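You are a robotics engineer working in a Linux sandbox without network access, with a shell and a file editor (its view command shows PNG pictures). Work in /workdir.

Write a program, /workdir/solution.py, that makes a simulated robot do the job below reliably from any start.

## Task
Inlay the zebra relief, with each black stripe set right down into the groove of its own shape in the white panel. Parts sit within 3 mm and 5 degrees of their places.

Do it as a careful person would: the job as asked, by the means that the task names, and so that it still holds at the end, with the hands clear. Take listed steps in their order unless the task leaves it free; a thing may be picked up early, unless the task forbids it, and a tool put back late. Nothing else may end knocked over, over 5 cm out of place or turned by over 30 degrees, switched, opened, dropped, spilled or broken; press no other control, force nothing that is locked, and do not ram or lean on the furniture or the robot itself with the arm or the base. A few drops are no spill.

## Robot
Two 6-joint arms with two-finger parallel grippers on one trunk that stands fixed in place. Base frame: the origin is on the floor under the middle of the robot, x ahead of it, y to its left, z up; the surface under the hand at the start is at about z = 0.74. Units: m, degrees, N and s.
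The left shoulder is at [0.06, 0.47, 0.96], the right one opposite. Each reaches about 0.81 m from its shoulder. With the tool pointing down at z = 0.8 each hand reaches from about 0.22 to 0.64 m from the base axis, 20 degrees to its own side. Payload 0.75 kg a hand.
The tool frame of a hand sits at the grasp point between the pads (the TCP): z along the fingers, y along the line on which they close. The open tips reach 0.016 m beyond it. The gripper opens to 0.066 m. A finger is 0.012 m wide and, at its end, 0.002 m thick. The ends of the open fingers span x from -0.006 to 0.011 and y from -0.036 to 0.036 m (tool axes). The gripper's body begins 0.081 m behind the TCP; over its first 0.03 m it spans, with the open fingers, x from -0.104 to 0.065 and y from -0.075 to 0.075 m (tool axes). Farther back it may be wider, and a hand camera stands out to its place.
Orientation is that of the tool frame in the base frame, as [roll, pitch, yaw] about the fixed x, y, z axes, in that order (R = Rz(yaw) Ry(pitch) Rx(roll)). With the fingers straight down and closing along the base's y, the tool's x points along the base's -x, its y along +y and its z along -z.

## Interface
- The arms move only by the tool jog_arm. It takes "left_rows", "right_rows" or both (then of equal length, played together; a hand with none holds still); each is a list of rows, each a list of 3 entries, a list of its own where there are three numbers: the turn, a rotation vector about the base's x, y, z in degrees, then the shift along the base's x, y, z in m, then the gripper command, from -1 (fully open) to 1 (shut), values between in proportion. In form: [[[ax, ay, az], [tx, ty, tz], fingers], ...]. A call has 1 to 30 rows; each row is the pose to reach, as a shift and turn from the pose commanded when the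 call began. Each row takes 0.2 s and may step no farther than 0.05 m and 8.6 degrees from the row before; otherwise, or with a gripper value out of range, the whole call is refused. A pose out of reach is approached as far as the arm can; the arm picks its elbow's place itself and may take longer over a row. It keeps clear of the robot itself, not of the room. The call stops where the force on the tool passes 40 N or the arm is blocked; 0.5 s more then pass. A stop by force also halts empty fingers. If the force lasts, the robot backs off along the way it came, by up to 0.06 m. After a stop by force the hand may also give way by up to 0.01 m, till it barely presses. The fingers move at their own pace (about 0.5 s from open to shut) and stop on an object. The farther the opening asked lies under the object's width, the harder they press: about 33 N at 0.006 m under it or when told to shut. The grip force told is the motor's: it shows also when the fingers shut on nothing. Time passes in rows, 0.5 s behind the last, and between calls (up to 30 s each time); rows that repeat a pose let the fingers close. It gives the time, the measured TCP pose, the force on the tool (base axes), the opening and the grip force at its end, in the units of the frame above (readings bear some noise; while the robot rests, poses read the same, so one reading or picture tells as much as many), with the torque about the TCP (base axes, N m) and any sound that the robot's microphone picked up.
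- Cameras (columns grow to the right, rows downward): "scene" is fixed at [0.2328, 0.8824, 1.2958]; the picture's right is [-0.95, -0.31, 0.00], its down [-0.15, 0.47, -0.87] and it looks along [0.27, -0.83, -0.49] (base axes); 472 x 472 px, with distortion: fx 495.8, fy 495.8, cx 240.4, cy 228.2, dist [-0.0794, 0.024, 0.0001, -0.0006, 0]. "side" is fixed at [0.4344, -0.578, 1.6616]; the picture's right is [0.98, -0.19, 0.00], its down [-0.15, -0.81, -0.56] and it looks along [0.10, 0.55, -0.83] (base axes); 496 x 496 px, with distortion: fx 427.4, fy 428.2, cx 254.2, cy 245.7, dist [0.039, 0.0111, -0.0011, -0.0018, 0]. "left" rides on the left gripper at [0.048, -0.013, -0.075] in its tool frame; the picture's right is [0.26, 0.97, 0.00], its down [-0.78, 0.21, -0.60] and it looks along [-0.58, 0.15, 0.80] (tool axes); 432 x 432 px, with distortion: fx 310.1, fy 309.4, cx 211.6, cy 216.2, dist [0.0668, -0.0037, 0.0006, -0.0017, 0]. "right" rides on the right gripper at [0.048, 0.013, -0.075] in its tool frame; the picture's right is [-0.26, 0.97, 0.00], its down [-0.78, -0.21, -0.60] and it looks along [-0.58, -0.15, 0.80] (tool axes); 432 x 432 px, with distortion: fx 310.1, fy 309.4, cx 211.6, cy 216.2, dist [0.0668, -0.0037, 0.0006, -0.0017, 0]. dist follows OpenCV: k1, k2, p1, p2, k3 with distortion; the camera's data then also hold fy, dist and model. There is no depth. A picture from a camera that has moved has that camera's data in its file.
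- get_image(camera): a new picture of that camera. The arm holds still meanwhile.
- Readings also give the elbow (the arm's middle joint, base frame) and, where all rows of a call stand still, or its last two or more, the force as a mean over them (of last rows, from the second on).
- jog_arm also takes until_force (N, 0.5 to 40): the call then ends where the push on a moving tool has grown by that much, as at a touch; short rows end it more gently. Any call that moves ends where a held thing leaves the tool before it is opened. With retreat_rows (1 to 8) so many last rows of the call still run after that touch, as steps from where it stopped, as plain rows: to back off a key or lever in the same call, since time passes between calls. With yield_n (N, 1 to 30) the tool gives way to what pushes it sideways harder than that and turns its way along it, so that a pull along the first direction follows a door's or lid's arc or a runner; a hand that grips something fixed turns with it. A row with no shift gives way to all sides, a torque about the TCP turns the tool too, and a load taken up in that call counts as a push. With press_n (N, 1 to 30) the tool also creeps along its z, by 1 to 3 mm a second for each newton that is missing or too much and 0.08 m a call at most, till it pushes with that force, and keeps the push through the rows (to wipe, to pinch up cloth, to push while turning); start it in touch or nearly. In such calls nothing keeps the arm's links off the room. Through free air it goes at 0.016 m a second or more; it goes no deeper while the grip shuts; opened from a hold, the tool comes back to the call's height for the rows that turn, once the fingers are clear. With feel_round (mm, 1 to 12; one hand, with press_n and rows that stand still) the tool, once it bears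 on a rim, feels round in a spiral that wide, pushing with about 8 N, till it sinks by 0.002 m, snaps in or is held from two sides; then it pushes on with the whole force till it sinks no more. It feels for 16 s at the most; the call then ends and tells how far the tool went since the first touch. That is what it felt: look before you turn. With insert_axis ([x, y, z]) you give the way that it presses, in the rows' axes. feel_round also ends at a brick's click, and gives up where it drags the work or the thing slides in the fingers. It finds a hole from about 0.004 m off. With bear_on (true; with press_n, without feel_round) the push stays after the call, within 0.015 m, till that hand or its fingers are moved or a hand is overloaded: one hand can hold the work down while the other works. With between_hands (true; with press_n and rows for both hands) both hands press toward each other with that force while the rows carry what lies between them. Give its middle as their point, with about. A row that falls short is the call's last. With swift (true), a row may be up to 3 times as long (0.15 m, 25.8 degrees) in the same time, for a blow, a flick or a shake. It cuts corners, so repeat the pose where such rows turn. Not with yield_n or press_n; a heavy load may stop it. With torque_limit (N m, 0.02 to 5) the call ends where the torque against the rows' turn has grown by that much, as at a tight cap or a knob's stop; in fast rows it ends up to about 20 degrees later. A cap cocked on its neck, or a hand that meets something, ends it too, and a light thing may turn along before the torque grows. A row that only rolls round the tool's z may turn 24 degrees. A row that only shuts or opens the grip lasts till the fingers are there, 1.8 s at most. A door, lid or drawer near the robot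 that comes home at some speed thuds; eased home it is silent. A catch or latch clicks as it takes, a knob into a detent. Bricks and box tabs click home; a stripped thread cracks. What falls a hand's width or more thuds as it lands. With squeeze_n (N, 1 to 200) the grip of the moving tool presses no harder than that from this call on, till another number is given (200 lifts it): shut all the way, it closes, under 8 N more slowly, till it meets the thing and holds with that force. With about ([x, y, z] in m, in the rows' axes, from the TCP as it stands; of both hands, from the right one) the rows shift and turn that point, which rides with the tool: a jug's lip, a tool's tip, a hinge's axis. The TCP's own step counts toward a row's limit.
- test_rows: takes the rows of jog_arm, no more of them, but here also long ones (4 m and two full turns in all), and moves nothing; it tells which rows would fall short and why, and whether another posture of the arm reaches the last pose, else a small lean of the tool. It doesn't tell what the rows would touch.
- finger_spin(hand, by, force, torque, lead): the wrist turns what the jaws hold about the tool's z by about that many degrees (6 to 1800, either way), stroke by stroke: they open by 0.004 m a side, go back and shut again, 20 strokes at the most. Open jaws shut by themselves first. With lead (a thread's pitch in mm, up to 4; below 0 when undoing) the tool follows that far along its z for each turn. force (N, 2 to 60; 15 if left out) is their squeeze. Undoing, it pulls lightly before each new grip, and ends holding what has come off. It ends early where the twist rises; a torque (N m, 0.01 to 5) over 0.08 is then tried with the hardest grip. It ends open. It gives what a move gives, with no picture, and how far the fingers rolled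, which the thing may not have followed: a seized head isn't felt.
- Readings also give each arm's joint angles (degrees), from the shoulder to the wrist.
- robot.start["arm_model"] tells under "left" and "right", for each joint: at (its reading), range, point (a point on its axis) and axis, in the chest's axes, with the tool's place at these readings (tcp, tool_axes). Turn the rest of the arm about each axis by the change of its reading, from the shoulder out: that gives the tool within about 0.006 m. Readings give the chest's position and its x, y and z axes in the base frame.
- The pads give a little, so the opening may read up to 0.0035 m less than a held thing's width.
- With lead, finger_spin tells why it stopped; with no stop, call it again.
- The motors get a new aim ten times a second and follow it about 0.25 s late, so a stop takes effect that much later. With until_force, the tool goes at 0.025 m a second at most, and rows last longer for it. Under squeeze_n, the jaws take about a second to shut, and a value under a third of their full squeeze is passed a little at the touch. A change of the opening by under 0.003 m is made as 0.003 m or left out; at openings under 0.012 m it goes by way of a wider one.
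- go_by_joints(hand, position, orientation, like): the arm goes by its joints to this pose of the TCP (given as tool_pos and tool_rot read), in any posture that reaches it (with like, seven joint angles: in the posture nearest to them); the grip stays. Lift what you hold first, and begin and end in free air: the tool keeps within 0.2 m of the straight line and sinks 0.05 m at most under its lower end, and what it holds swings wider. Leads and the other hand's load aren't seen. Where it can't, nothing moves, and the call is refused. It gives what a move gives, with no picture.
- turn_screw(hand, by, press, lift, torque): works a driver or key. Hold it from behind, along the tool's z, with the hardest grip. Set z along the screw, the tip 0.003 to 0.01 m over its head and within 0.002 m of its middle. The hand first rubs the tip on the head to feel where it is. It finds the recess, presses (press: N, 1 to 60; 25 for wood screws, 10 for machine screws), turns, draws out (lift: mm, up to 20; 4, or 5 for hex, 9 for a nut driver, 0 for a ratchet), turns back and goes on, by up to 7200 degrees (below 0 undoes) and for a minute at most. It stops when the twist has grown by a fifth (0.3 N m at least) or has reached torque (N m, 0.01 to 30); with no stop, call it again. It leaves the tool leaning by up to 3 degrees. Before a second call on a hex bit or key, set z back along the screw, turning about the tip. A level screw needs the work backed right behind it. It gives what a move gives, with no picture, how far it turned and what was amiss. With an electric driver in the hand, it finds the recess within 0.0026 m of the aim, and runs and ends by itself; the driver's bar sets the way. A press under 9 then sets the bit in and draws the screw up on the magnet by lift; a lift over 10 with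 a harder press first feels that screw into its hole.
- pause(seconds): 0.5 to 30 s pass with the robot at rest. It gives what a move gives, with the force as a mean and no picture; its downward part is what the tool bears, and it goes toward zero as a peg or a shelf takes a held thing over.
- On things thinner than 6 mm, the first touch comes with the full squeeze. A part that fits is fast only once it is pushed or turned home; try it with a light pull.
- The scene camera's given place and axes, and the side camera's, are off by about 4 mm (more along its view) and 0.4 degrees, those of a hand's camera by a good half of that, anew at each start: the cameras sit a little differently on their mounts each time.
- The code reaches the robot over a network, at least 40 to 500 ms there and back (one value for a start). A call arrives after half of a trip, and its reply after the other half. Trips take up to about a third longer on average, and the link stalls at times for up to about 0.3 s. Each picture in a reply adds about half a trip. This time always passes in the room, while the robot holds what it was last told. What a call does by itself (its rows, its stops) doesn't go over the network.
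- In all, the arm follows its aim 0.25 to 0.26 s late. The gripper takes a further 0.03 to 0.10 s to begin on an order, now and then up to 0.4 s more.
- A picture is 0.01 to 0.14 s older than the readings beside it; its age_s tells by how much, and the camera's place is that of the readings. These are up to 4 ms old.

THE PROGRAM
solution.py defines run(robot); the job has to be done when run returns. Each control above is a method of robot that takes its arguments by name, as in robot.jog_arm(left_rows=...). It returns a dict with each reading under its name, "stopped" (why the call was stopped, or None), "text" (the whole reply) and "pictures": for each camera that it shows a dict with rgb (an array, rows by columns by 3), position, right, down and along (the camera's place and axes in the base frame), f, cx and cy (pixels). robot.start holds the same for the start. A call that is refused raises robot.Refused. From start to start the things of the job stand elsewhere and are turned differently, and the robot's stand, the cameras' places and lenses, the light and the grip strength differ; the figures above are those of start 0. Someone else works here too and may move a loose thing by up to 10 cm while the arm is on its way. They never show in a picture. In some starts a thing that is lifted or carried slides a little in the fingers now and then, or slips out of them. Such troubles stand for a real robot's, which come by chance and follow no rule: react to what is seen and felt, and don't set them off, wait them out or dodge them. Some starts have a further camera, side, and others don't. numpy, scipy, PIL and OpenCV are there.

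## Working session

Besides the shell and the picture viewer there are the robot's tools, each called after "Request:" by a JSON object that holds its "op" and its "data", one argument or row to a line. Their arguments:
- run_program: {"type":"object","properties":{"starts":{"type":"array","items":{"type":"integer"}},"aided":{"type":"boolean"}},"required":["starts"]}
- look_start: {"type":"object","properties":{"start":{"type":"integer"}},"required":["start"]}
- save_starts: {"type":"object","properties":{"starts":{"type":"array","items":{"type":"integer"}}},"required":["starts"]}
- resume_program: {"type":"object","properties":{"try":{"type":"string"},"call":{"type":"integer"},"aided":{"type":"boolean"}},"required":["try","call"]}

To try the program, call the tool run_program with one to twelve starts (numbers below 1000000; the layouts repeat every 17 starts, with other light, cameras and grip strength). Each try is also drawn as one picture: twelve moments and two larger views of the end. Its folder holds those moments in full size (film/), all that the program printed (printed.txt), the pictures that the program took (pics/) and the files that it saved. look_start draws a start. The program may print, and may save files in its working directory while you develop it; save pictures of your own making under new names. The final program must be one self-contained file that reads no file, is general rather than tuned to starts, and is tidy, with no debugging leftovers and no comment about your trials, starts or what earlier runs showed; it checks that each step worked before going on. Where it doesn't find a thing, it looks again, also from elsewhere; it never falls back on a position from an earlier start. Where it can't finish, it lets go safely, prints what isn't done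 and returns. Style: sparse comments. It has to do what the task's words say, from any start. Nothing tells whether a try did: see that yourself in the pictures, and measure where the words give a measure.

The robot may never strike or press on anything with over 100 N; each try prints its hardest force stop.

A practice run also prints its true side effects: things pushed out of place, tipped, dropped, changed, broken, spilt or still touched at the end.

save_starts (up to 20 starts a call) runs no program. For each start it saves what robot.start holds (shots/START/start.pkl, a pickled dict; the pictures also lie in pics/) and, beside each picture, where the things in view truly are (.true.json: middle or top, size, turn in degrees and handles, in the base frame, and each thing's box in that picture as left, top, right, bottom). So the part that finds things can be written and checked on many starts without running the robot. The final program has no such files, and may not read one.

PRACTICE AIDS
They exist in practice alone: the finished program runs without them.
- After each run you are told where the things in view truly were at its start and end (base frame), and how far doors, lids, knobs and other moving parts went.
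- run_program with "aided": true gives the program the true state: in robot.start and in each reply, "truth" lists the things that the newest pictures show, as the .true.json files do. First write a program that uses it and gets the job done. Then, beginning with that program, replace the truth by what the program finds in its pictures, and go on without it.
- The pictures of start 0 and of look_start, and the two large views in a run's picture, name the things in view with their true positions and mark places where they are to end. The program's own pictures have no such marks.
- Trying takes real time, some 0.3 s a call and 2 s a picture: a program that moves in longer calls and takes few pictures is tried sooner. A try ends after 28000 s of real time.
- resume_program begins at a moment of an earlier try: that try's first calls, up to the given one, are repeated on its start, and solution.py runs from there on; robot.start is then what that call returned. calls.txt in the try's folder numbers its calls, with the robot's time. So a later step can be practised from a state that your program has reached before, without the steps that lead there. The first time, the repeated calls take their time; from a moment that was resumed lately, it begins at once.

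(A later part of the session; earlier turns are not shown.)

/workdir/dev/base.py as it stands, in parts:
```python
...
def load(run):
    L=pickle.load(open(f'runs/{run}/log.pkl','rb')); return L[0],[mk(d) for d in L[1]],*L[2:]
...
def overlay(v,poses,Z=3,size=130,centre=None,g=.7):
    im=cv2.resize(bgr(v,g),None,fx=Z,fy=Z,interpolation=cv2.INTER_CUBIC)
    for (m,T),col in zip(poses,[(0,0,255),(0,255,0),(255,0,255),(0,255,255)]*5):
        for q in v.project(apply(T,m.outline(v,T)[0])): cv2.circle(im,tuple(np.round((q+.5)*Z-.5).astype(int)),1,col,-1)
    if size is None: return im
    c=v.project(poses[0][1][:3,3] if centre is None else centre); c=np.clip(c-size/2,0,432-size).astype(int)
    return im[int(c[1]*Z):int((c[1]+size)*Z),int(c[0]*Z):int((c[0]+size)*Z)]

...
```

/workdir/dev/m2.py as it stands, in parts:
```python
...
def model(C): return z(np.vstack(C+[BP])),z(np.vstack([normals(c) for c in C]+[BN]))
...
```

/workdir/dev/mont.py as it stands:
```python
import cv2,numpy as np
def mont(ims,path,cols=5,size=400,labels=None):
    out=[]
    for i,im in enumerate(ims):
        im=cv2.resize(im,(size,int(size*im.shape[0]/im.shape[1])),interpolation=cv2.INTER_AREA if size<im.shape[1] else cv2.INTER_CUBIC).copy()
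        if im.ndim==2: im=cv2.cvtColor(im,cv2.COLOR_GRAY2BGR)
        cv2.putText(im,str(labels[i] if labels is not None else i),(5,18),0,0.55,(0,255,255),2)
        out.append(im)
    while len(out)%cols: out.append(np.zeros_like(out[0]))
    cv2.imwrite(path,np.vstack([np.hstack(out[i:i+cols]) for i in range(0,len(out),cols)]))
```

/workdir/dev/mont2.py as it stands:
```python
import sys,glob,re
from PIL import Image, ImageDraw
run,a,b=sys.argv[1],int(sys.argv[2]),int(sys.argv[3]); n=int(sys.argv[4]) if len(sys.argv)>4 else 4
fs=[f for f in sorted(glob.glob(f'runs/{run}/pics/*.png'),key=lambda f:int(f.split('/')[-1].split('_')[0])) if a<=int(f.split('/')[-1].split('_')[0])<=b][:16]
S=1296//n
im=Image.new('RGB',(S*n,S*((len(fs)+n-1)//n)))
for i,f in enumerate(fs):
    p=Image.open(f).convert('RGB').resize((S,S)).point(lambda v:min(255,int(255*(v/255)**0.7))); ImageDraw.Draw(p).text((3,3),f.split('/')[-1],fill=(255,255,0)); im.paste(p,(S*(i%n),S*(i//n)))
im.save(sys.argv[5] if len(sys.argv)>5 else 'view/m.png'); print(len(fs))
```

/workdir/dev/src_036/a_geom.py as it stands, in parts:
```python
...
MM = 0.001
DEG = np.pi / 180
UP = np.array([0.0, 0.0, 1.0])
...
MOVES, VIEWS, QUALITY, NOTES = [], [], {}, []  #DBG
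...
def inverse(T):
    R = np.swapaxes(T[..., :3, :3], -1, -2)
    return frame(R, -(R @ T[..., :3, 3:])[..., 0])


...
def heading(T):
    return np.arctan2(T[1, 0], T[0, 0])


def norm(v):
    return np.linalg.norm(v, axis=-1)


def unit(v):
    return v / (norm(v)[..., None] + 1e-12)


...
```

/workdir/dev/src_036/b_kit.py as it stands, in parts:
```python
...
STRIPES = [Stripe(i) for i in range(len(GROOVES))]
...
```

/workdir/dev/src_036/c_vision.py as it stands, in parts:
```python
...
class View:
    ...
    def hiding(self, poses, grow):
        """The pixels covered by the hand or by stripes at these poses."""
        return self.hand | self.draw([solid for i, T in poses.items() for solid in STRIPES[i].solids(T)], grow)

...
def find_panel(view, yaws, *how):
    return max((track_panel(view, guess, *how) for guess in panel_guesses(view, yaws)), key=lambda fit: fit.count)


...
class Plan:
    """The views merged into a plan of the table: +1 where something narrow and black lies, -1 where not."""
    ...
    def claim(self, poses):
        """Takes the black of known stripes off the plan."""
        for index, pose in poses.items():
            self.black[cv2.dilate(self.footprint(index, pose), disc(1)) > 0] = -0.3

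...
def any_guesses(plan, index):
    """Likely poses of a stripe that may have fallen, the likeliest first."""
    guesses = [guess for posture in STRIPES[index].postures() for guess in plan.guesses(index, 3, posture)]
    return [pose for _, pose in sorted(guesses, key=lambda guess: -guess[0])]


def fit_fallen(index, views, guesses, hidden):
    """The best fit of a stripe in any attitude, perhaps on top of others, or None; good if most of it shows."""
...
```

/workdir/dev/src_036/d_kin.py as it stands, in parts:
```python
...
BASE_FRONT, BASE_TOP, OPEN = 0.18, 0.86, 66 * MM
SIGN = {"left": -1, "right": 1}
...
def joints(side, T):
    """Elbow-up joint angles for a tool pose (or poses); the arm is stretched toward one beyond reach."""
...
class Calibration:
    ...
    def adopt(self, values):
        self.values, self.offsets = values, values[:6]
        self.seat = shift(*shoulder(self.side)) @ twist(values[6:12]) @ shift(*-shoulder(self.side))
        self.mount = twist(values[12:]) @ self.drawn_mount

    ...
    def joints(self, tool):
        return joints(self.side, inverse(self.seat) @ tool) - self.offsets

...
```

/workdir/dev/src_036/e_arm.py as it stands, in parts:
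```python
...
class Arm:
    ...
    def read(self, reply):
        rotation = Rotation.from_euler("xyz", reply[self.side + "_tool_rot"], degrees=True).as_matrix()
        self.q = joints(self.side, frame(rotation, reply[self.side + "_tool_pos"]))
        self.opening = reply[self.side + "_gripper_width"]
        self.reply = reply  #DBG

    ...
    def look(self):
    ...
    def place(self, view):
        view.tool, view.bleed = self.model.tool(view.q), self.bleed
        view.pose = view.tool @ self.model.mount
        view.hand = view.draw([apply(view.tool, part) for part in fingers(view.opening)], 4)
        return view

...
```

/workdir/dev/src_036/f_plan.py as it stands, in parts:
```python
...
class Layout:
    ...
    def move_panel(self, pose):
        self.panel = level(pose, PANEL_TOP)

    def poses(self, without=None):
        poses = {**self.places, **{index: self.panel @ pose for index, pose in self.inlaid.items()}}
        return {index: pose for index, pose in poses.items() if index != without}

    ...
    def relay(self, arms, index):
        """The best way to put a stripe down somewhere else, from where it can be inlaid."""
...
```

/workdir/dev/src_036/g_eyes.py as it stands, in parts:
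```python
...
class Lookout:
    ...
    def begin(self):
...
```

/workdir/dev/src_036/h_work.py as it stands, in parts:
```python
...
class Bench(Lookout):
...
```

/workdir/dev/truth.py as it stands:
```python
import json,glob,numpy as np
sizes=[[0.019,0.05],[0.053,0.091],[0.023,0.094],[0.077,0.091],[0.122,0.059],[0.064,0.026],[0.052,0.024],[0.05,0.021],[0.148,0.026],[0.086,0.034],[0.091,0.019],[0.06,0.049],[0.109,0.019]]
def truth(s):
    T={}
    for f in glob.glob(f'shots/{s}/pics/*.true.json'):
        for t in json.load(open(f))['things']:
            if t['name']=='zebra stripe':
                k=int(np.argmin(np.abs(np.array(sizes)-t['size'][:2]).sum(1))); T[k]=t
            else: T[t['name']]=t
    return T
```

View /workdir/view/m1.png

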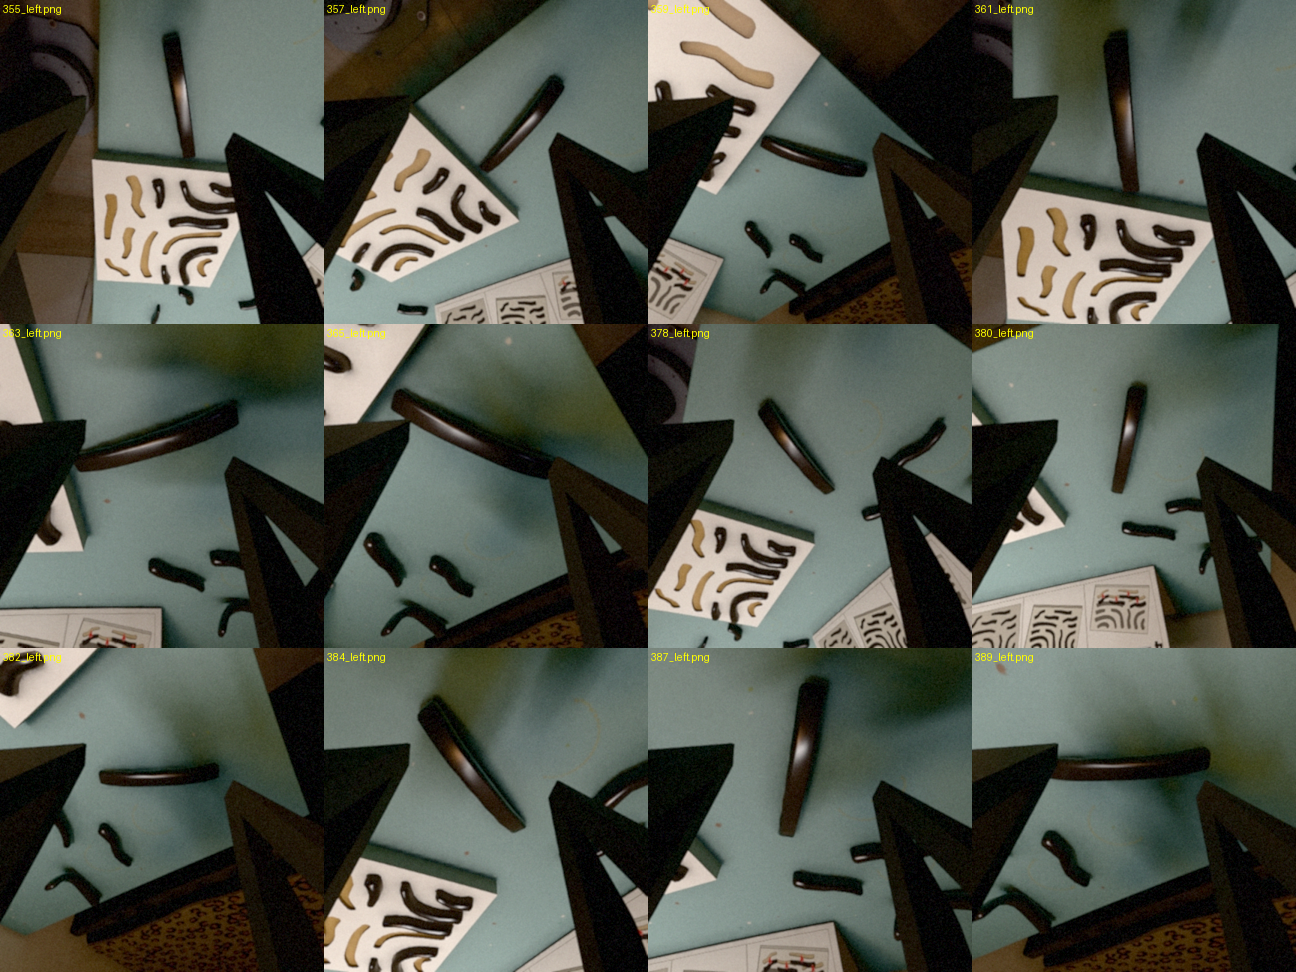

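View /workdir/view/m2.png

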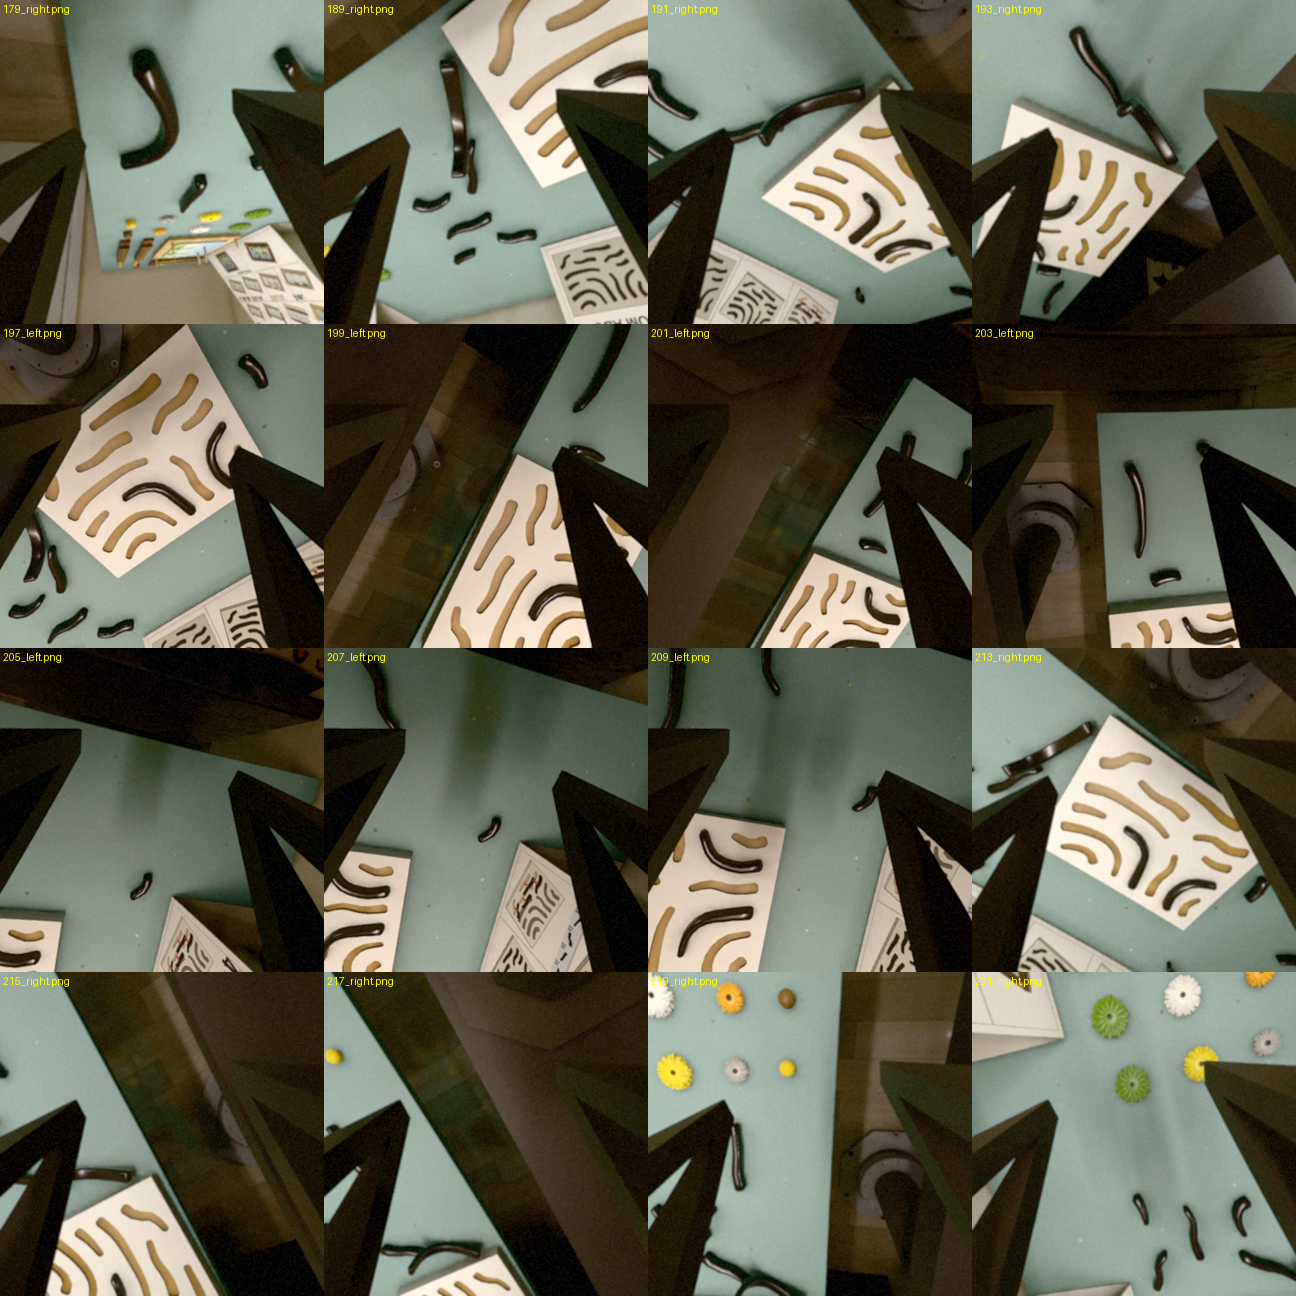

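```bash
cd /workdir; python dev/mont2.py 036_start95301 123 149 4 view/m1.png; cat dev/fa1.py; cat dev/fa2.py | head -60; cat dev/base.py
```

```text
8
import sys,pickle; sys.path.insert(0,'/workdir'); sys.path.insert(0,'/workdir/dev')
from solution import *
from mont import mont
def view(d):
    v=View.__new__(View); v.__dict__.update(d); v.rgb=cv2.imdecode(d['rgb'],1); v.hand=cv2.imdecode(d['hand'],0)>0; return v
ims=[];lab=[]
for run,index,t0,t1 in eval(sys.argv[1]):
    _,V,N,M=pickle.load(open(f'runs/{run}/log.pkl','rb'))
    for t,v,k,*a in N:
        if k=='fallen' and a[0]==index and t0<=t<=t1 and a[1]:
            q,n,T=a[1]; print(run,t,round(q,2),n,T[:3,3].round(4),round(np.degrees(np.arccos(T[2,2]))),apply(T,STRIPES[index].corners)[:,2].min().round(4))
            for d in V[v-3:v]:
                w=view(d); c=w.project(T[:3,3]).astype(int); P=np.pad(w.rgb[...,::-1],((90,90),(90,90),(0,0)))
                c=np.clip(c,0,431); crop=cv2.resize(cv2.convertScaleAbs(P[c[1]+20:c[1]+160,c[0]+20:c[0]+160],alpha=1.6),(420,420),interpolation=cv2.INTER_CUBIC)
                uv=(w.project(apply(T,STRIPES[index].outline(w,T)[0]))-c+70+.5)*3
                for p in uv: cv2.circle(crop,tuple(p.astype(int)),1,(0,0,255),-1)
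                ims.append(crop); lab.append(f'{run[-3:]} #{index} {t:.0f} q{q:.2f}')
mont(ims,'view/fa.png',6,320,lab)
import sys,pickle,glob; sys.path.insert(0,'/workdir'); sys.path.insert(0,'/workdir/dev')
from solution import *
def view(d):
    v=View.__new__(View); v.__dict__.update(d); v.rgb=cv2.imdecode(d['rgb'],1); v.hand=cv2.imdecode(d['hand'],0)>0; return v
rows=[]
for f in sorted(glob.glob('runs/03[12]*/log.pkl')+glob.glob('runs/02[1-8]*/log.pkl')):
    _,V,N,M=pickle.load(open(f,'rb'))
    for t,v,k,*a in N:
        if k=='fallen' and a[1] and len(a[1])==3:
            q,n,T=a[1]
            try: total=sum(len(STRIPES[a[0]].outline(view(d),T)[0]) for d in V[v-3:v])
            except Exception as e: continue
            rows.append((n*MM/norm(STRIPES[a[0]].chord),f.split('/')[1],a[0],round(t),round(q,2),n,total,round(np.degrees(np.arccos(np.clip(T[2,2],-1,1)))),round((apply(T,STRIPES[a[0]].corners)[:,2].min()-TABLE)/MM,1)))
rows.sort(); print(len(rows))
for r in rows[:22]: print(round(r[0],2),*r[1:])
print(np.percentile([r[0] for r in rows],[25,50,75]))
import sys,time,pickle,os,glob,json; sys.path.insert(0,'dev')
exec(''.join(open(f).read() for f in sorted(glob.glob('src/[a-z]_*.py'))))
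from mont import mont
from truth import truth
np.set_printoptions(suppress=True,linewidth=220,precision=2)
def mount(side):
    s=SIGN[side]; R=np.array([[-.256*s,.967,0],[-.776,-.205*s,-.596],[-.576,-.153*s,.803]]).T; u,_,v=np.linalg.svd(R)
    return frame(u@v,[.0477,.0127*s,-.0751])
def calviews(run):
    f=f'dev/cv_{run}.pkl'
    P,log=pickle.load(open(f'runs/{run}/log.pkl','rb')); D=pickle.load(open('dev/k1.pkl','rb')); V=[]
    for side in SIGN:
        c=Calibration(side,mount(side)); c.learn([(joints(side,o['read']),o['P']@o['cam']) for o in D[run,side]])
        for l in log:
            if l['kind']=='pic' and l['side']==side:
                v=View(l['pic']); v.q=joints(side,v.pose@inverse(mount(side))); t=c.tool(v.q); v.pose=t@c.mount; v.side=side
                v.hand=v.draw([apply(t,f) for f in fingers(0.066)],5); V.append(v)
    return shift(*P),V
def truepose(t,k):
    return flat(*t['centre'][:2],(t['yaw']+90)*DEG,TABLE)@shift(*-(GROOVES[k].max(0)+GROOVES[k].min(0))/2)
U=np.array([DEG]*3+[MM]*3)
def mk(d):
    v=View.__new__(View); v.__dict__.update(d); v.dulled={}
    if v.rgb.ndim<3: v.rgb=cv2.imdecode(v.rgb,1); v.hand=cv2.imdecode(v.hand,0)>0
    v.rgb=v.rgb.astype(np.uint8); v.bleed=d.get('bleed',.2); return v
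def load(run):
    L=pickle.load(open(f'runs/{run}/log.pkl','rb')); return L[0],[mk(d) for d in L[1]],*L[2:]
def bgr(v,g=1): return (255*(v.rgb/255)**g).astype(np.uint8)[...,::-1].copy()
def trueplaces(s,P):
    T=truth(s%17); D=P@inverse(shift(*T['grooved panel']['centre'][:2],PANEL_TOP))
    return {k:D@truepose(T[k],k)@shift(*STRIPES[k].centre) for k in range(13)}
def overlay(v,poses,Z=3,size=130,centre=None,g=.7):
    im=cv2.resize(bgr(v,g),None,fx=Z,fy=Z,interpolation=cv2.INTER_CUBIC)
    for (m,T),col in zip(poses,[(0,0,255),(0,255,0),(255,0,255),(0,255,255)]*5):
        for q in v.project(apply(T,m.outline(v,T)[0])): cv2.circle(im,tuple(np.round((q+.5)*Z-.5).astype(int)),1,col,-1)
    if size is None: return im
    c=v.project(poses[0][1][:3,3] if centre is None else centre); c=np.clip(c-size/2,0,432-size).astype(int)
    return im[int(c[1]*Z):int((c[1]+size)*Z),int(c[0]*Z):int((c[0]+size)*Z)]

def survey(s):
    f=f'/tmp/sv{s}.pkl'
    P,V,vals=load(f'012_start{s}'); st=pickle.load(open(f'shots/{s}/start.pkl','rb'))
    class R: start=st
    A={}
    for side in SIGN:
        a=A[side]=Arm(R,side); S=[]
        if os.path.exists(f): a.model.adopt(pickle.load(open(f,'rb'))[side])
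        else:
          for v in V:
            if v.side==side:
                g=track_panel(v,P,rough=True)
                if g.good: S.append(sighting(v,g))
          a.model.learn(S,P)
    pickle.dump({k:a.model.values for k,a in A.items()},open(f,'wb'))
    return P,[A[v.side].place(v) for v in V],A

SIZES=np.array([[0.019,0.05],[0.053,0.091],[0.023,0.094],[0.077,0.091],[0.122,0.059],[0.064,0.026],[0.052,0.024],[0.05,0.021],[0.148,0.026],[0.086,0.034],[0.091,0.019],[0.06,0.049],[0.109,0.019]])
def vtruth(v):
    T={}
    for t in v.truth or []:
        if t['name']=='zebra stripe': T[int(np.argmin(np.abs(SIZES-t['size'][:2]).sum(1)))]=t
        else: T[t['name']]=t
    return T
def tpose(t,k): return raised(truepose(t,k)@shift(*STRIPES[k].centre),t['centre'][2]-.009-TABLE)
```

View /workdir/view/m1.png

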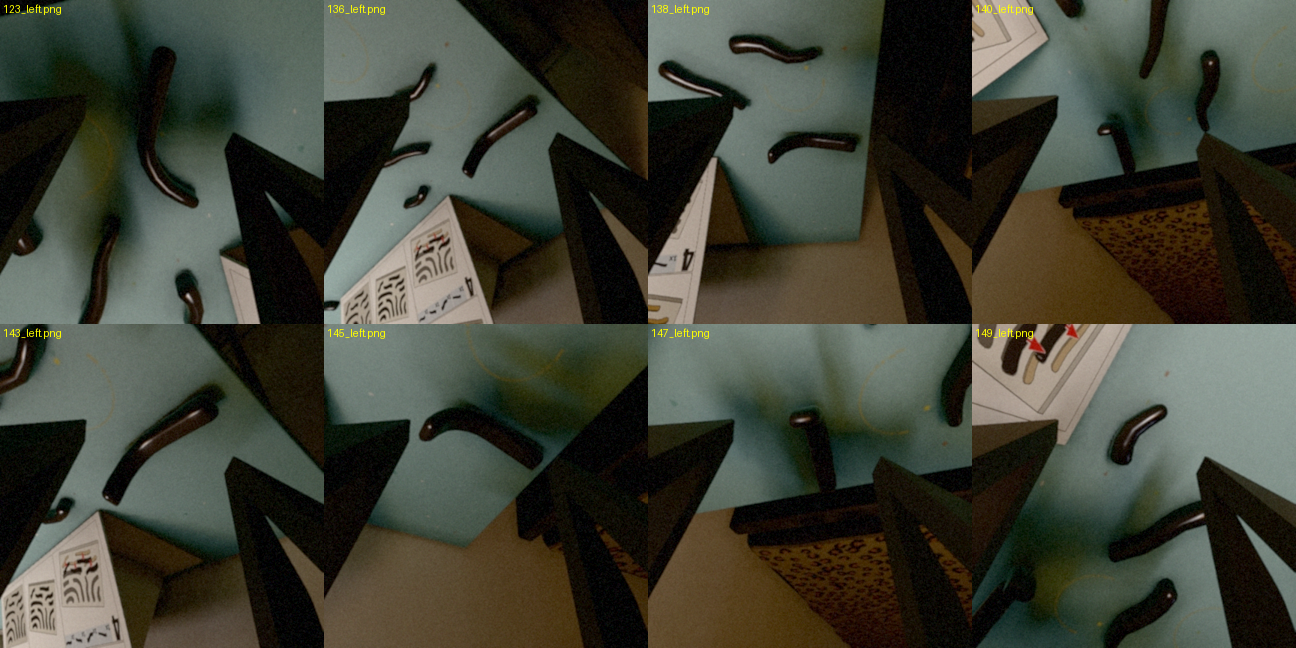

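Request:
{"op": "save_starts", "data": {
  "starts": [95301,95304]
}}

```text
shots/95301: start.pkl, pics/000_scene.true.json, pics/000_right.true.json, pics/000_left.true.json, pics/000_side.true.json
shots/95304: start.pkl, pics/000_scene.true.json, pics/000_right.true.json, pics/000_left.true.json, pics/000_side.true.json
```

```bash
cd /workdir; ls dev/x*.py; grep -l "judge" dev/x*.py; cat dev/x9.py 2>/dev/null | head -60; cat dev/mont.py; nproc; free -g | head -2
```

```text
dev/x10.py
dev/x2.py
dev/x3.py
dev/x4.py
dev/x5.py
dev/x6.py
dev/x7.py
dev/x8.py
dev/x9.py

def experiment(robot):
    import copy
    b = Bench(robot); b.begin(); L = b.layout
    b.draw_near()
    seed = int(abs(robot.start['left_tool_pos'][0]) * 1e4); rng = np.random.default_rng(seed)
    order = [3, 4, 1, 5, 0, 11, 8, 2, 9]
    order = order[seed % 3::3] + list(rng.permutation(order)[:2])
    for index in order:
        index = int(index); L.failures.clear()
        if index not in L.places or L.astray(index): continue
        plain = LEVEL_GRASPS[index]
        jobs = []
        for arm in b.arms:
            c = L.grasp_costs(arm, index, L.places[index], plain); k = c.argmin()
            jobs.append(Job(c[k], index, arm, plain.holds[k], plain.widths[k], None))
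        job = cheapest(jobs)
        if job.cost > 15: continue
        under = copy.copy(plain)
        middle, yaw, widths, lean, side = places_along(STRIPES[index], range(-30, 43, 6), [180])
        under.holds = tool_at(middle + 8.8 * MM * UP, yaw, lean, side) @ shift(z=2.5 * MM)
        under.costs = plain.costs + (lean / (10 * DEG)) ** 2
        real = lettings_go
        def upside_down(index, hold):
            pose = twist(np.r_[unit(STRIPES[index].chord) * np.pi, 0, 0, 0])
            return [raised(pose, -apply(pose, STRIPES[index].corners)[:, 2].min())]
        note('job', index, 'SPOIL', 0, np.zeros(3), None, None)
        try:
            b.pick(job)
            LEVEL_GRASPS[index] = under; globals()['lettings_go'] = upside_down
            b.turn_over(job.arm)
        except Trouble as t:
            note('trouble', index, str(t)); LEVEL_GRASPS[index] = plain; globals()['lettings_go'] = real; b.let_go()
        LEVEL_GRASPS[index] = plain; globals()['lettings_go'] = real
        arm = next(a for a in b.arms if not a.parked) if not all(a.parked for a in b.arms) else job.arm
        b.search(arm, index, tips(arm.tool))
        if index not in L.places: b.survey()
        b.clear_away()
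        if index in L.places:
            arm = min(b.arms, key=lambda a: norm(shoulder(a.side) - L.places[index][:3, 3])); before = L.places.pop(index)
            b.search(arm, index, before[:3, 3])
            note('result', index, untwist(inverse(before) @ L.places[index]) / np.r_[[DEG] * 3, [MM] * 3] if index in L.places else 'lost')
import cv2,numpy as np
def mont(ims,path,cols=5,size=400,labels=None):
    out=[]
    for i,im in enumerate(ims):
        im=cv2.resize(im,(size,int(size*im.shape[0]/im.shape[1])),interpolation=cv2.INTER_AREA if size<im.shape[1] else cv2.INTER_CUBIC).copy()
        if im.ndim==2: im=cv2.cvtColor(im,cv2.COLOR_GRAY2BGR)
        cv2.putText(im,str(labels[i] if labels is not None else i),(5,18),0,0.55,(0,255,255),2)
        out.append(im)
    while len(out)%cols: out.append(np.zeros_like(out[0]))
    cv2.imwrite(path,np.vstack([np.hstack(out[i:i+cols]) for i in range(0,len(out),cols)]))
2
               total        used        free      shared  buff/cache   available
Mem:               3           0           3           0           0           3
```

```bash
cd /workdir; cat > dev/re1.py <<'E'
# rebuilds calibrated views of a final-build run from its saved pictures
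exec(open('dev/base.py').read())
from PIL import Image
def rebuild(run,s):
    f=f'/tmp/rb_{run}.pkl'
    st=pickle.load(open(f'shots/{s}/start.pkl','rb'))
    fs=sorted([x for x in glob.glob(f'runs/{run}/pics/*.png') if '/000_' not in x],key=lambda f:int(f.split('/')[-1].split('_')[0]))
    pics=[(int(x.split('/')[-1].split('_')[0]),x.split('_')[-1][:-4],dict(json.load(open(x[:-4]+'.json')),rgb=np.array(Image.open(x).convert('RGB')))) for x in fs]
    it=iter(pics)
    class R:
        start=st
        def get_image(self,camera):
            n,c,p=next(it); assert c==camera,(n,c,camera); return {'pictures':{c:p}}
    b=Bench(R())
    for a in b.arms: a.reply=st
    b.look_from=lambda arm,tool: arm.look()
    globals()['squash']=lambda i:None
    if os.path.exists(f):
        vals,b.layout=pickle.load(open(f,'rb'))
        for a,(v,bl,fe) in zip(b.arms,vals): a.model.adopt(v); a.bleed=bl; a.fence=fe
    else:
        b.begin(); pickle.dump(([(a.model.values,a.bleed,a.fence) for a in b.arms],b.layout),open(f,'wb'))
    V={}
    for n,c,p in pics:
        if c in SIGN:
            a=b.arms[c=='right']; v=View(p); v.q=joints(c,v.pose@inverse(a.model.drawn_mount)); v.opening=OPEN; v.side=c; V[n]=a.place(v)
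    return b,V
if __name__=='__main__':
    ims=[];lab=[]
    for run,s,index,sets,pt in (('036_start95301',95301,3,[(136,138,140),(143,145,147),(616,618,621)],(.666,.437)),('036_start95304',95304,4,[(189,191,193),(229,231,233)],(.319,-.139))):
        b,V=rebuild(run,s); L=b.layout
        for ns in sets:
            views=[V[n] for n in ns]
            if s==95304:
                g=find_panel(views[0],heading(L.panel)+np.arange(-9,10,3)*DEG); L.move_panel(g.pose)
            known={k:T for k,T in L.poses(index).items() if k not in (1,3)}
            p=np.array(pt); plan=Plan(views,L.panel,p-.2,p+.2); plan.claim(known)
            t=time.time(); G=any_guesses(plan,index); t1=time.time()-t
            fit=fit_fallen(index,views,G,[v.hiding(known,1) for v in views])
            best=max(QUALITY['fallen'],key=lambda f:(f.quality-.4)*f.count,default=None)
            print(run,ns,len(G),round(t1,2),round(time.time()-t,2),best and (round(best.quality,2),best.count,best.pose[2,:3],best.pose[:3,3]),fit and fit.good, .58*3*norm(STRIPES[index].chord)/MM)
            if fit:
                L.places[index]=fit.pose; print('relay',L.relay(b.arms,index).cost)
            for v in views: ims.append(overlay(v,[(STRIPES[index],best.pose)] if best else [],size=220,centre=np.r_[pt,.75])); lab.append(str(ns))
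    mont(ims,'view/fa.png',6,260,lab)
E
time python dev/re1.py
```

```text
036_start95301 (136, 138, 140) 24 0.99 2.72 (np.float64(0.69), 329, array([ 0.34, -0.94,  0.  ]), array([0.68, 0.43, 0.76])) True 192.1382852835941
relay inf
036_start95301 (143, 145, 147) 24 1.0 2.81 (np.float64(0.63), 309, array([ 0.36, -0.93, -0.01]), array([0.68, 0.44, 0.76])) True 192.1382852835941
relay inf
036_start95301 (616, 618, 621) 24 0.99 2.75 (np.float64(0.54), 280, array([ 0.44, -0.9 , -0.07]), array([0.68, 0.44, 0.75])) True 192.1382852835941
relay 42.034592057852265
036_start95304 (189, 191, 193) 24 0.99 3.26 (np.float64(0.48), 265, array([ 0.99, -0.12,  0.  ]), array([ 0.38, -0.13,  0.76])) None 210.17804745610167
036_start95304 (229, 231, 233) 24 1.15 3.42 (np.float64(0.43), 227, array([ 1.  ,  0.05, -0.04]), array([ 0.38, -0.12,  0.76])) None 210.17804745610167
real	1m5.777s
user	1m4.311s
sys	0m0.616s
```

View /workdir/view/fa.png

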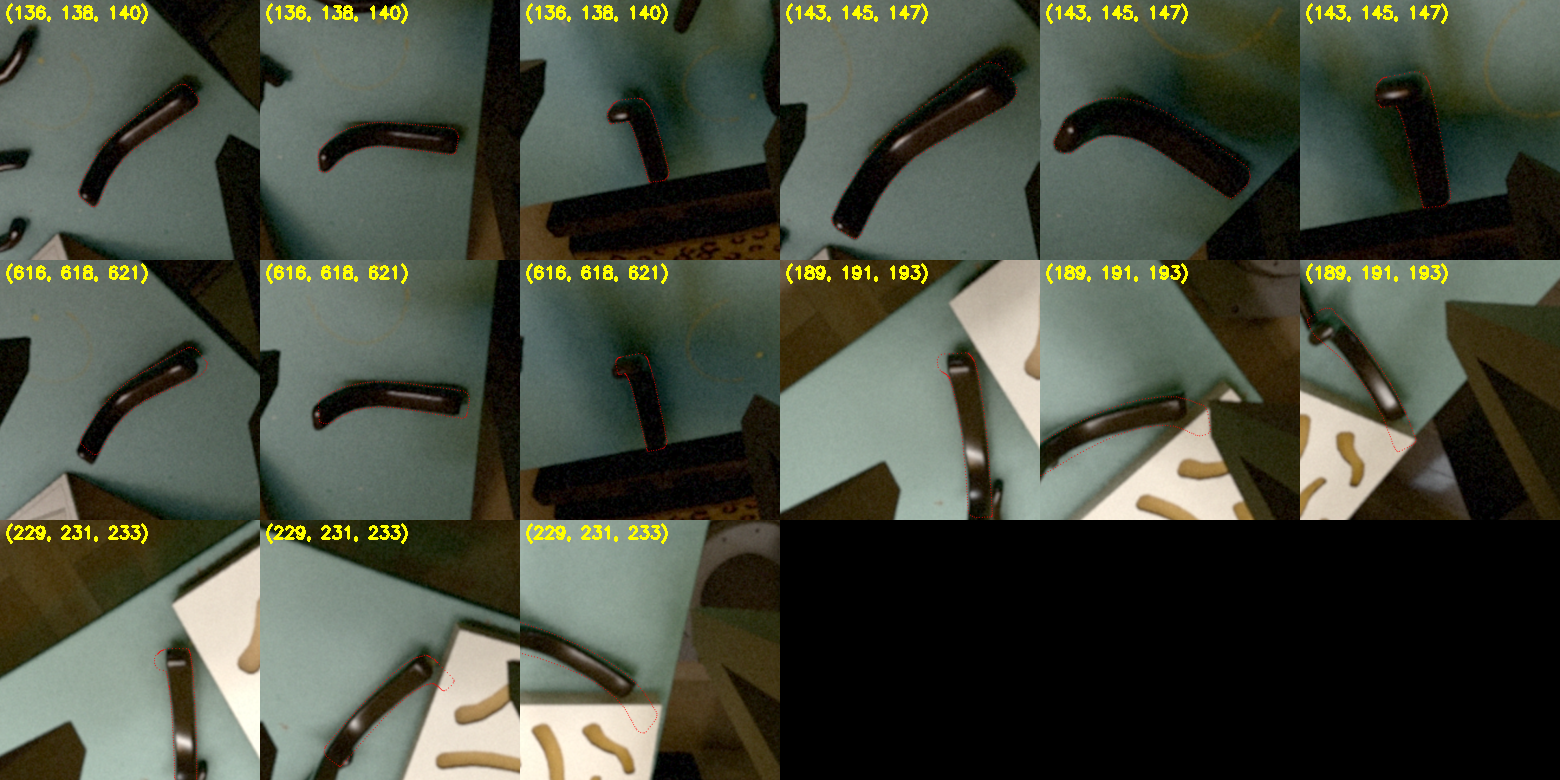

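```bash
cd /workdir; cat > dev/po1.py <<'E'
exec(open('dev/base.py').read())
from scipy.spatial import ConvexHull
for i,s in enumerate(STRIPES):
    w=s.half[2:-2]; com=np.r_[0,0,8.2*MM]
    eq=ConvexHull(s.corners-com).equations
    feet=-eq[:,:3]*eq[:,3:]
    stable=(feet@eq[:,:3].T+eq[:,3]).max(1)<2e-5
    kept=[]
    for e in eq[stable][np.argsort(-eq[stable,3])]:
        if all(e[:3]@k[:3]<np.cos(12*DEG) for k in kept): kept.append(e)
    c=unit(s.chord); a=np.cross(UP,c)
    print(i,round(norm(s.chord)/MM),len(kept),' '.join(f'[roll {np.degrees(np.arctan2(k[:3]@a,-k[2])):.0f} pitch {np.degrees(np.arcsin(k[:3]@c)):.0f} h {-k[3]/MM:.1f}]' for k in kept))
E
python dev/po1.py; python dev/mont2.py 036_start95304 589 660 4 view/m2.png
```

```text
0 48 8 [roll 0 pitch 0 h 8.2] [roll -90 pitch 3 h 8.9] [roll 90 pitch -4 h 9.4] [roll 180 pitch 1 h 9.6] [roll 90 pitch 19 h 10.1] [roll -142 pitch 1 h 10.9] [roll 143 pitch -3 h 11.1] [roll -90 pitch -90 h 23.1]
1 94 7 [roll 0 pitch 0 h 8.2] [roll 180 pitch 0 h 9.6] [roll 90 pitch -8 h 15.1] [roll 109 pitch -8 h 15.9] [roll -90 pitch 1 h 18.4] [roll -103 pitch 1 h 18.8] [roll -90 pitch -75 h 47.0]
2 92 6 [roll 0 pitch 0 h 8.2] [roll 90 pitch 6 h 8.8] [roll -90 pitch -4 h 9.0] [roll -180 pitch 0 h 9.6] [roll 143 pitch 3 h 10.8] [roll -144 pitch -3 h 10.9]
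3 110 6 [roll 0 pitch 0 h 8.2] [roll 180 pitch 0 h 9.6] [roll -90 pitch -18 h 15.2] [roll -110 pitch -17 h 16.1] [roll 90 pitch 2 h 19.5] [roll 109 pitch 2 h 20.1]
4 121 5 [roll 0 pitch 0 h 8.2] [roll 180 pitch 0 h 9.6] [roll 90 pitch -20 h 18.7] [roll 110 pitch -19 h 19.4] [roll -90 pitch 1 h 25.4]
5 60 6 [roll 0 pitch 0 h 8.2] [roll -180 pitch 1 h 9.6] [roll -90 pitch 12 h 11.4] [roll 90 pitch 1 h 12.1] [roll 133 pitch -0 h 12.7] [roll 116 pitch 0 h 12.9]
6 52 7 [roll -90 pitch 4 h 7.2] [roll 90 pitch -0 h 7.3] [roll 0 pitch 0 h 8.2] [roll 180 pitch 1 h 9.6] [roll 142 pitch -0 h 9.9] [roll -144 pitch 2 h 9.9] [roll -90 pitch -82 h 23.5]
7 49 7 [roll -90 pitch 4 h 7.9] [roll 90 pitch -4 h 8.1] [roll 0 pitch 0 h 8.2] [roll 180 pitch 1 h 9.6] [roll -136 pitch 3 h 10.3] [roll 142 pitch -3 h 10.3] [roll -90 pitch -77 h 22.7]
8 146 5 [roll 0 pitch 0 h 8.2] [roll -180 pitch 0 h 9.6] [roll 90 pitch 2 h 9.9] [roll 142 pitch 1 h 11.4] [roll -90 pitch 1 h 13.5]
9 87 6 [roll 0 pitch 0 h 8.2] [roll 90 pitch 7 h 9.3] [roll -90 pitch -6 h 9.5] [roll -180 pitch 0 h 9.6] [roll 143 pitch 4 h 11.1] [roll -143 pitch -4 h 11.2]
10 90 6 [roll 90 pitch -2 h 8.0] [roll 0 pitch 0 h 8.2] [roll -90 pitch 5 h 8.2] [roll 180 pitch 0 h 9.6] [roll 140 pitch -1 h 10.3] [roll -143 pitch 3 h 10.4]
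11 71 6 [roll 0 pitch 0 h 8.2] [roll -90 pitch 7 h 9.2] [roll 180 pitch 0 h 9.6] [roll 90 pitch -10 h 9.6] [roll -144 pitch 4 h 11.0] [roll 144 pitch -6 h 11.3]
12 108 7 [roll -90 pitch 1 h 7.5] [roll 90 pitch 5 h 7.8] [roll 0 pitch 0 h 8.2] [roll -180 pitch 0 h 9.6] [roll -140 pitch 1 h 10.0] [roll 143 pitch 3 h 10.2] [roll 90 pitch 90 h 58.2]
16
```

View /workdir/view/m2.png

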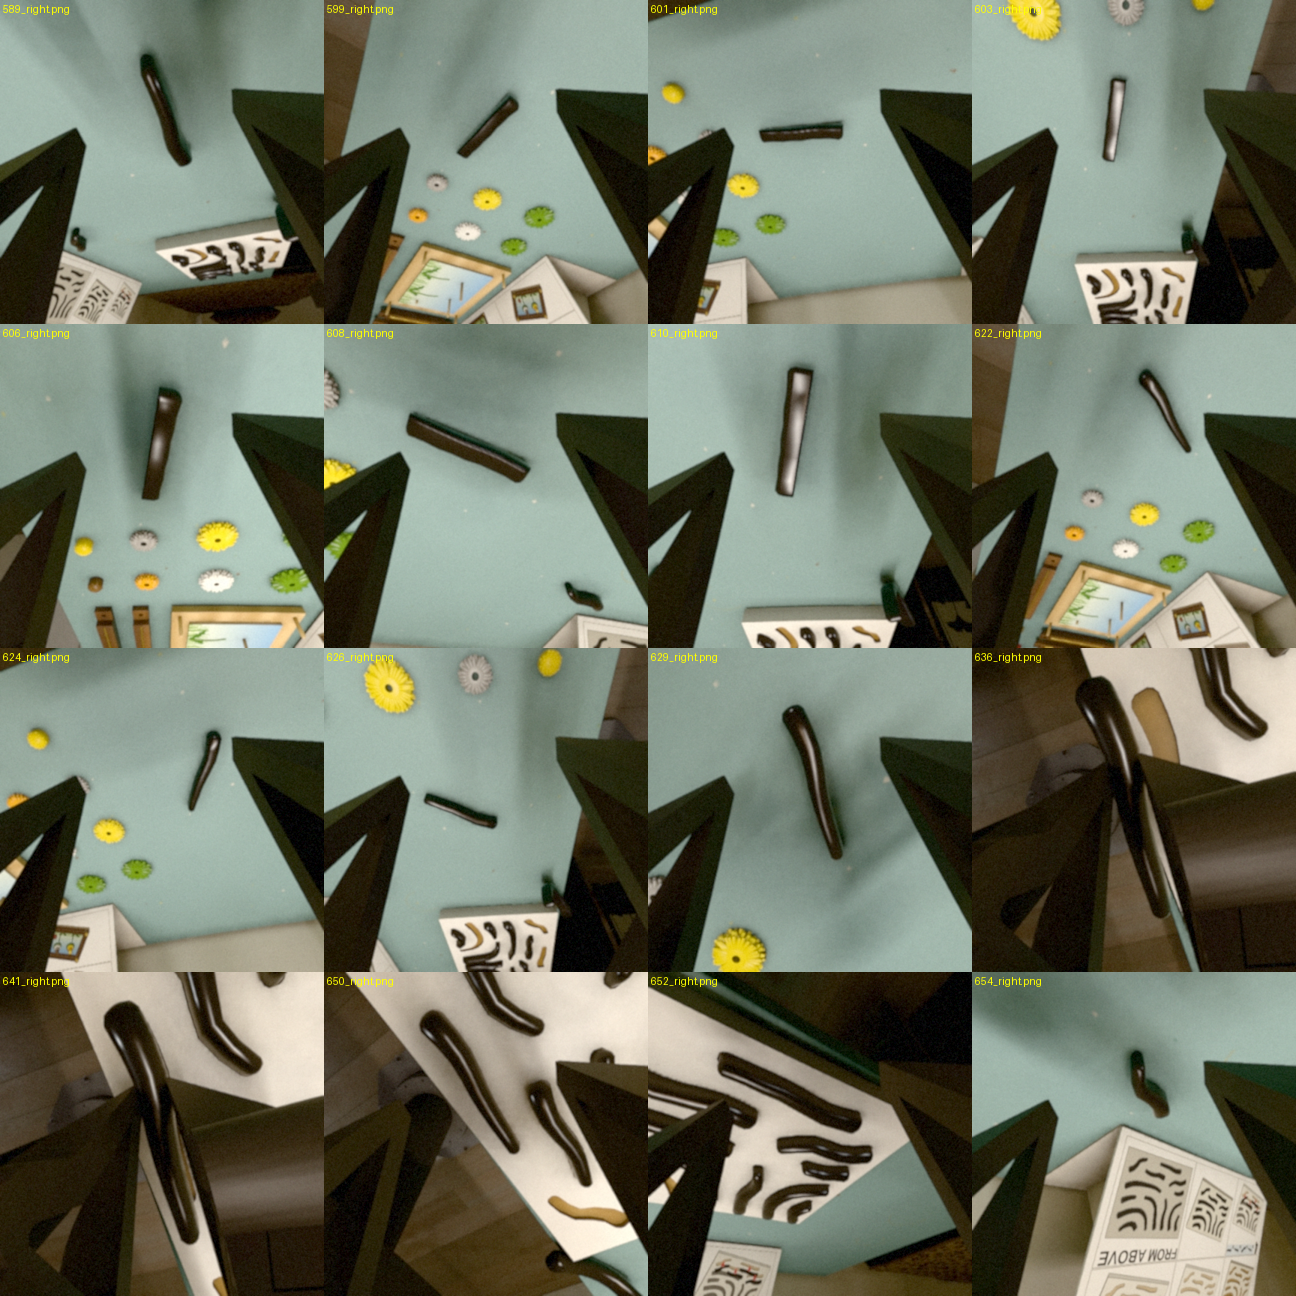

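```bash
cd /workdir; grep -n "footprint\|\.black\|LIFT\|postures\|Plan(" src/*.py; python dev/mont2.py 036_start95304 229 286 4 view/m2.png
```

```text
src/b_kit.py:124:    def postures(self):
src/c_vision.py:188:    CELL, LIFT = 2.5 * MM, 9 * MM
src/c_vision.py:192:        self.points[..., 2] = np.where(on_panel(panel, self.points), PANEL_TOP, TABLE) + self.LIFT
src/c_vision.py:202:        self.black = (total / weights).astype(np.float32)
src/c_vision.py:204:    def footprint(self, index, pose, shape=None):
src/c_vision.py:206:        mask = np.zeros(shape or self.black.shape, np.uint8)
src/c_vision.py:216:            self.black[cv2.dilate(self.footprint(index, pose), disc(1)) > 0] = -0.3
src/c_vision.py:219:        """The poses at which a stripe's footprint covers the most black, with their scores."""
src/c_vision.py:222:            inner = self.footprint(index, turn(2, yaw) @ posture, (size, size))
src/c_vision.py:224:            match = cv2.filter2D(self.black, -1, inner / inner.sum() - outer / outer.sum()) / 2
src/c_vision.py:230:        return [(score, flat(*point[:2], yaw, point[2] - self.LIFT) @ posture) for score, point, yaw in kept]
src/c_vision.py:278:    cores = [cv2.erode(plan.footprint(index, pose), disc(1)).ravel() for index, _, pose in fits]
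src/c_vision.py:299:    guesses = [guess for posture in STRIPES[index].postures() for guess in plan.guesses(index, 3, posture)]
src/g_eyes.py:97:        plan = Plan(views, layout.panel)
src/g_eyes.py:124:            plan = Plan(views, layout.panel, point[:2] - 0.2, point[:2] + 0.2)
16
```

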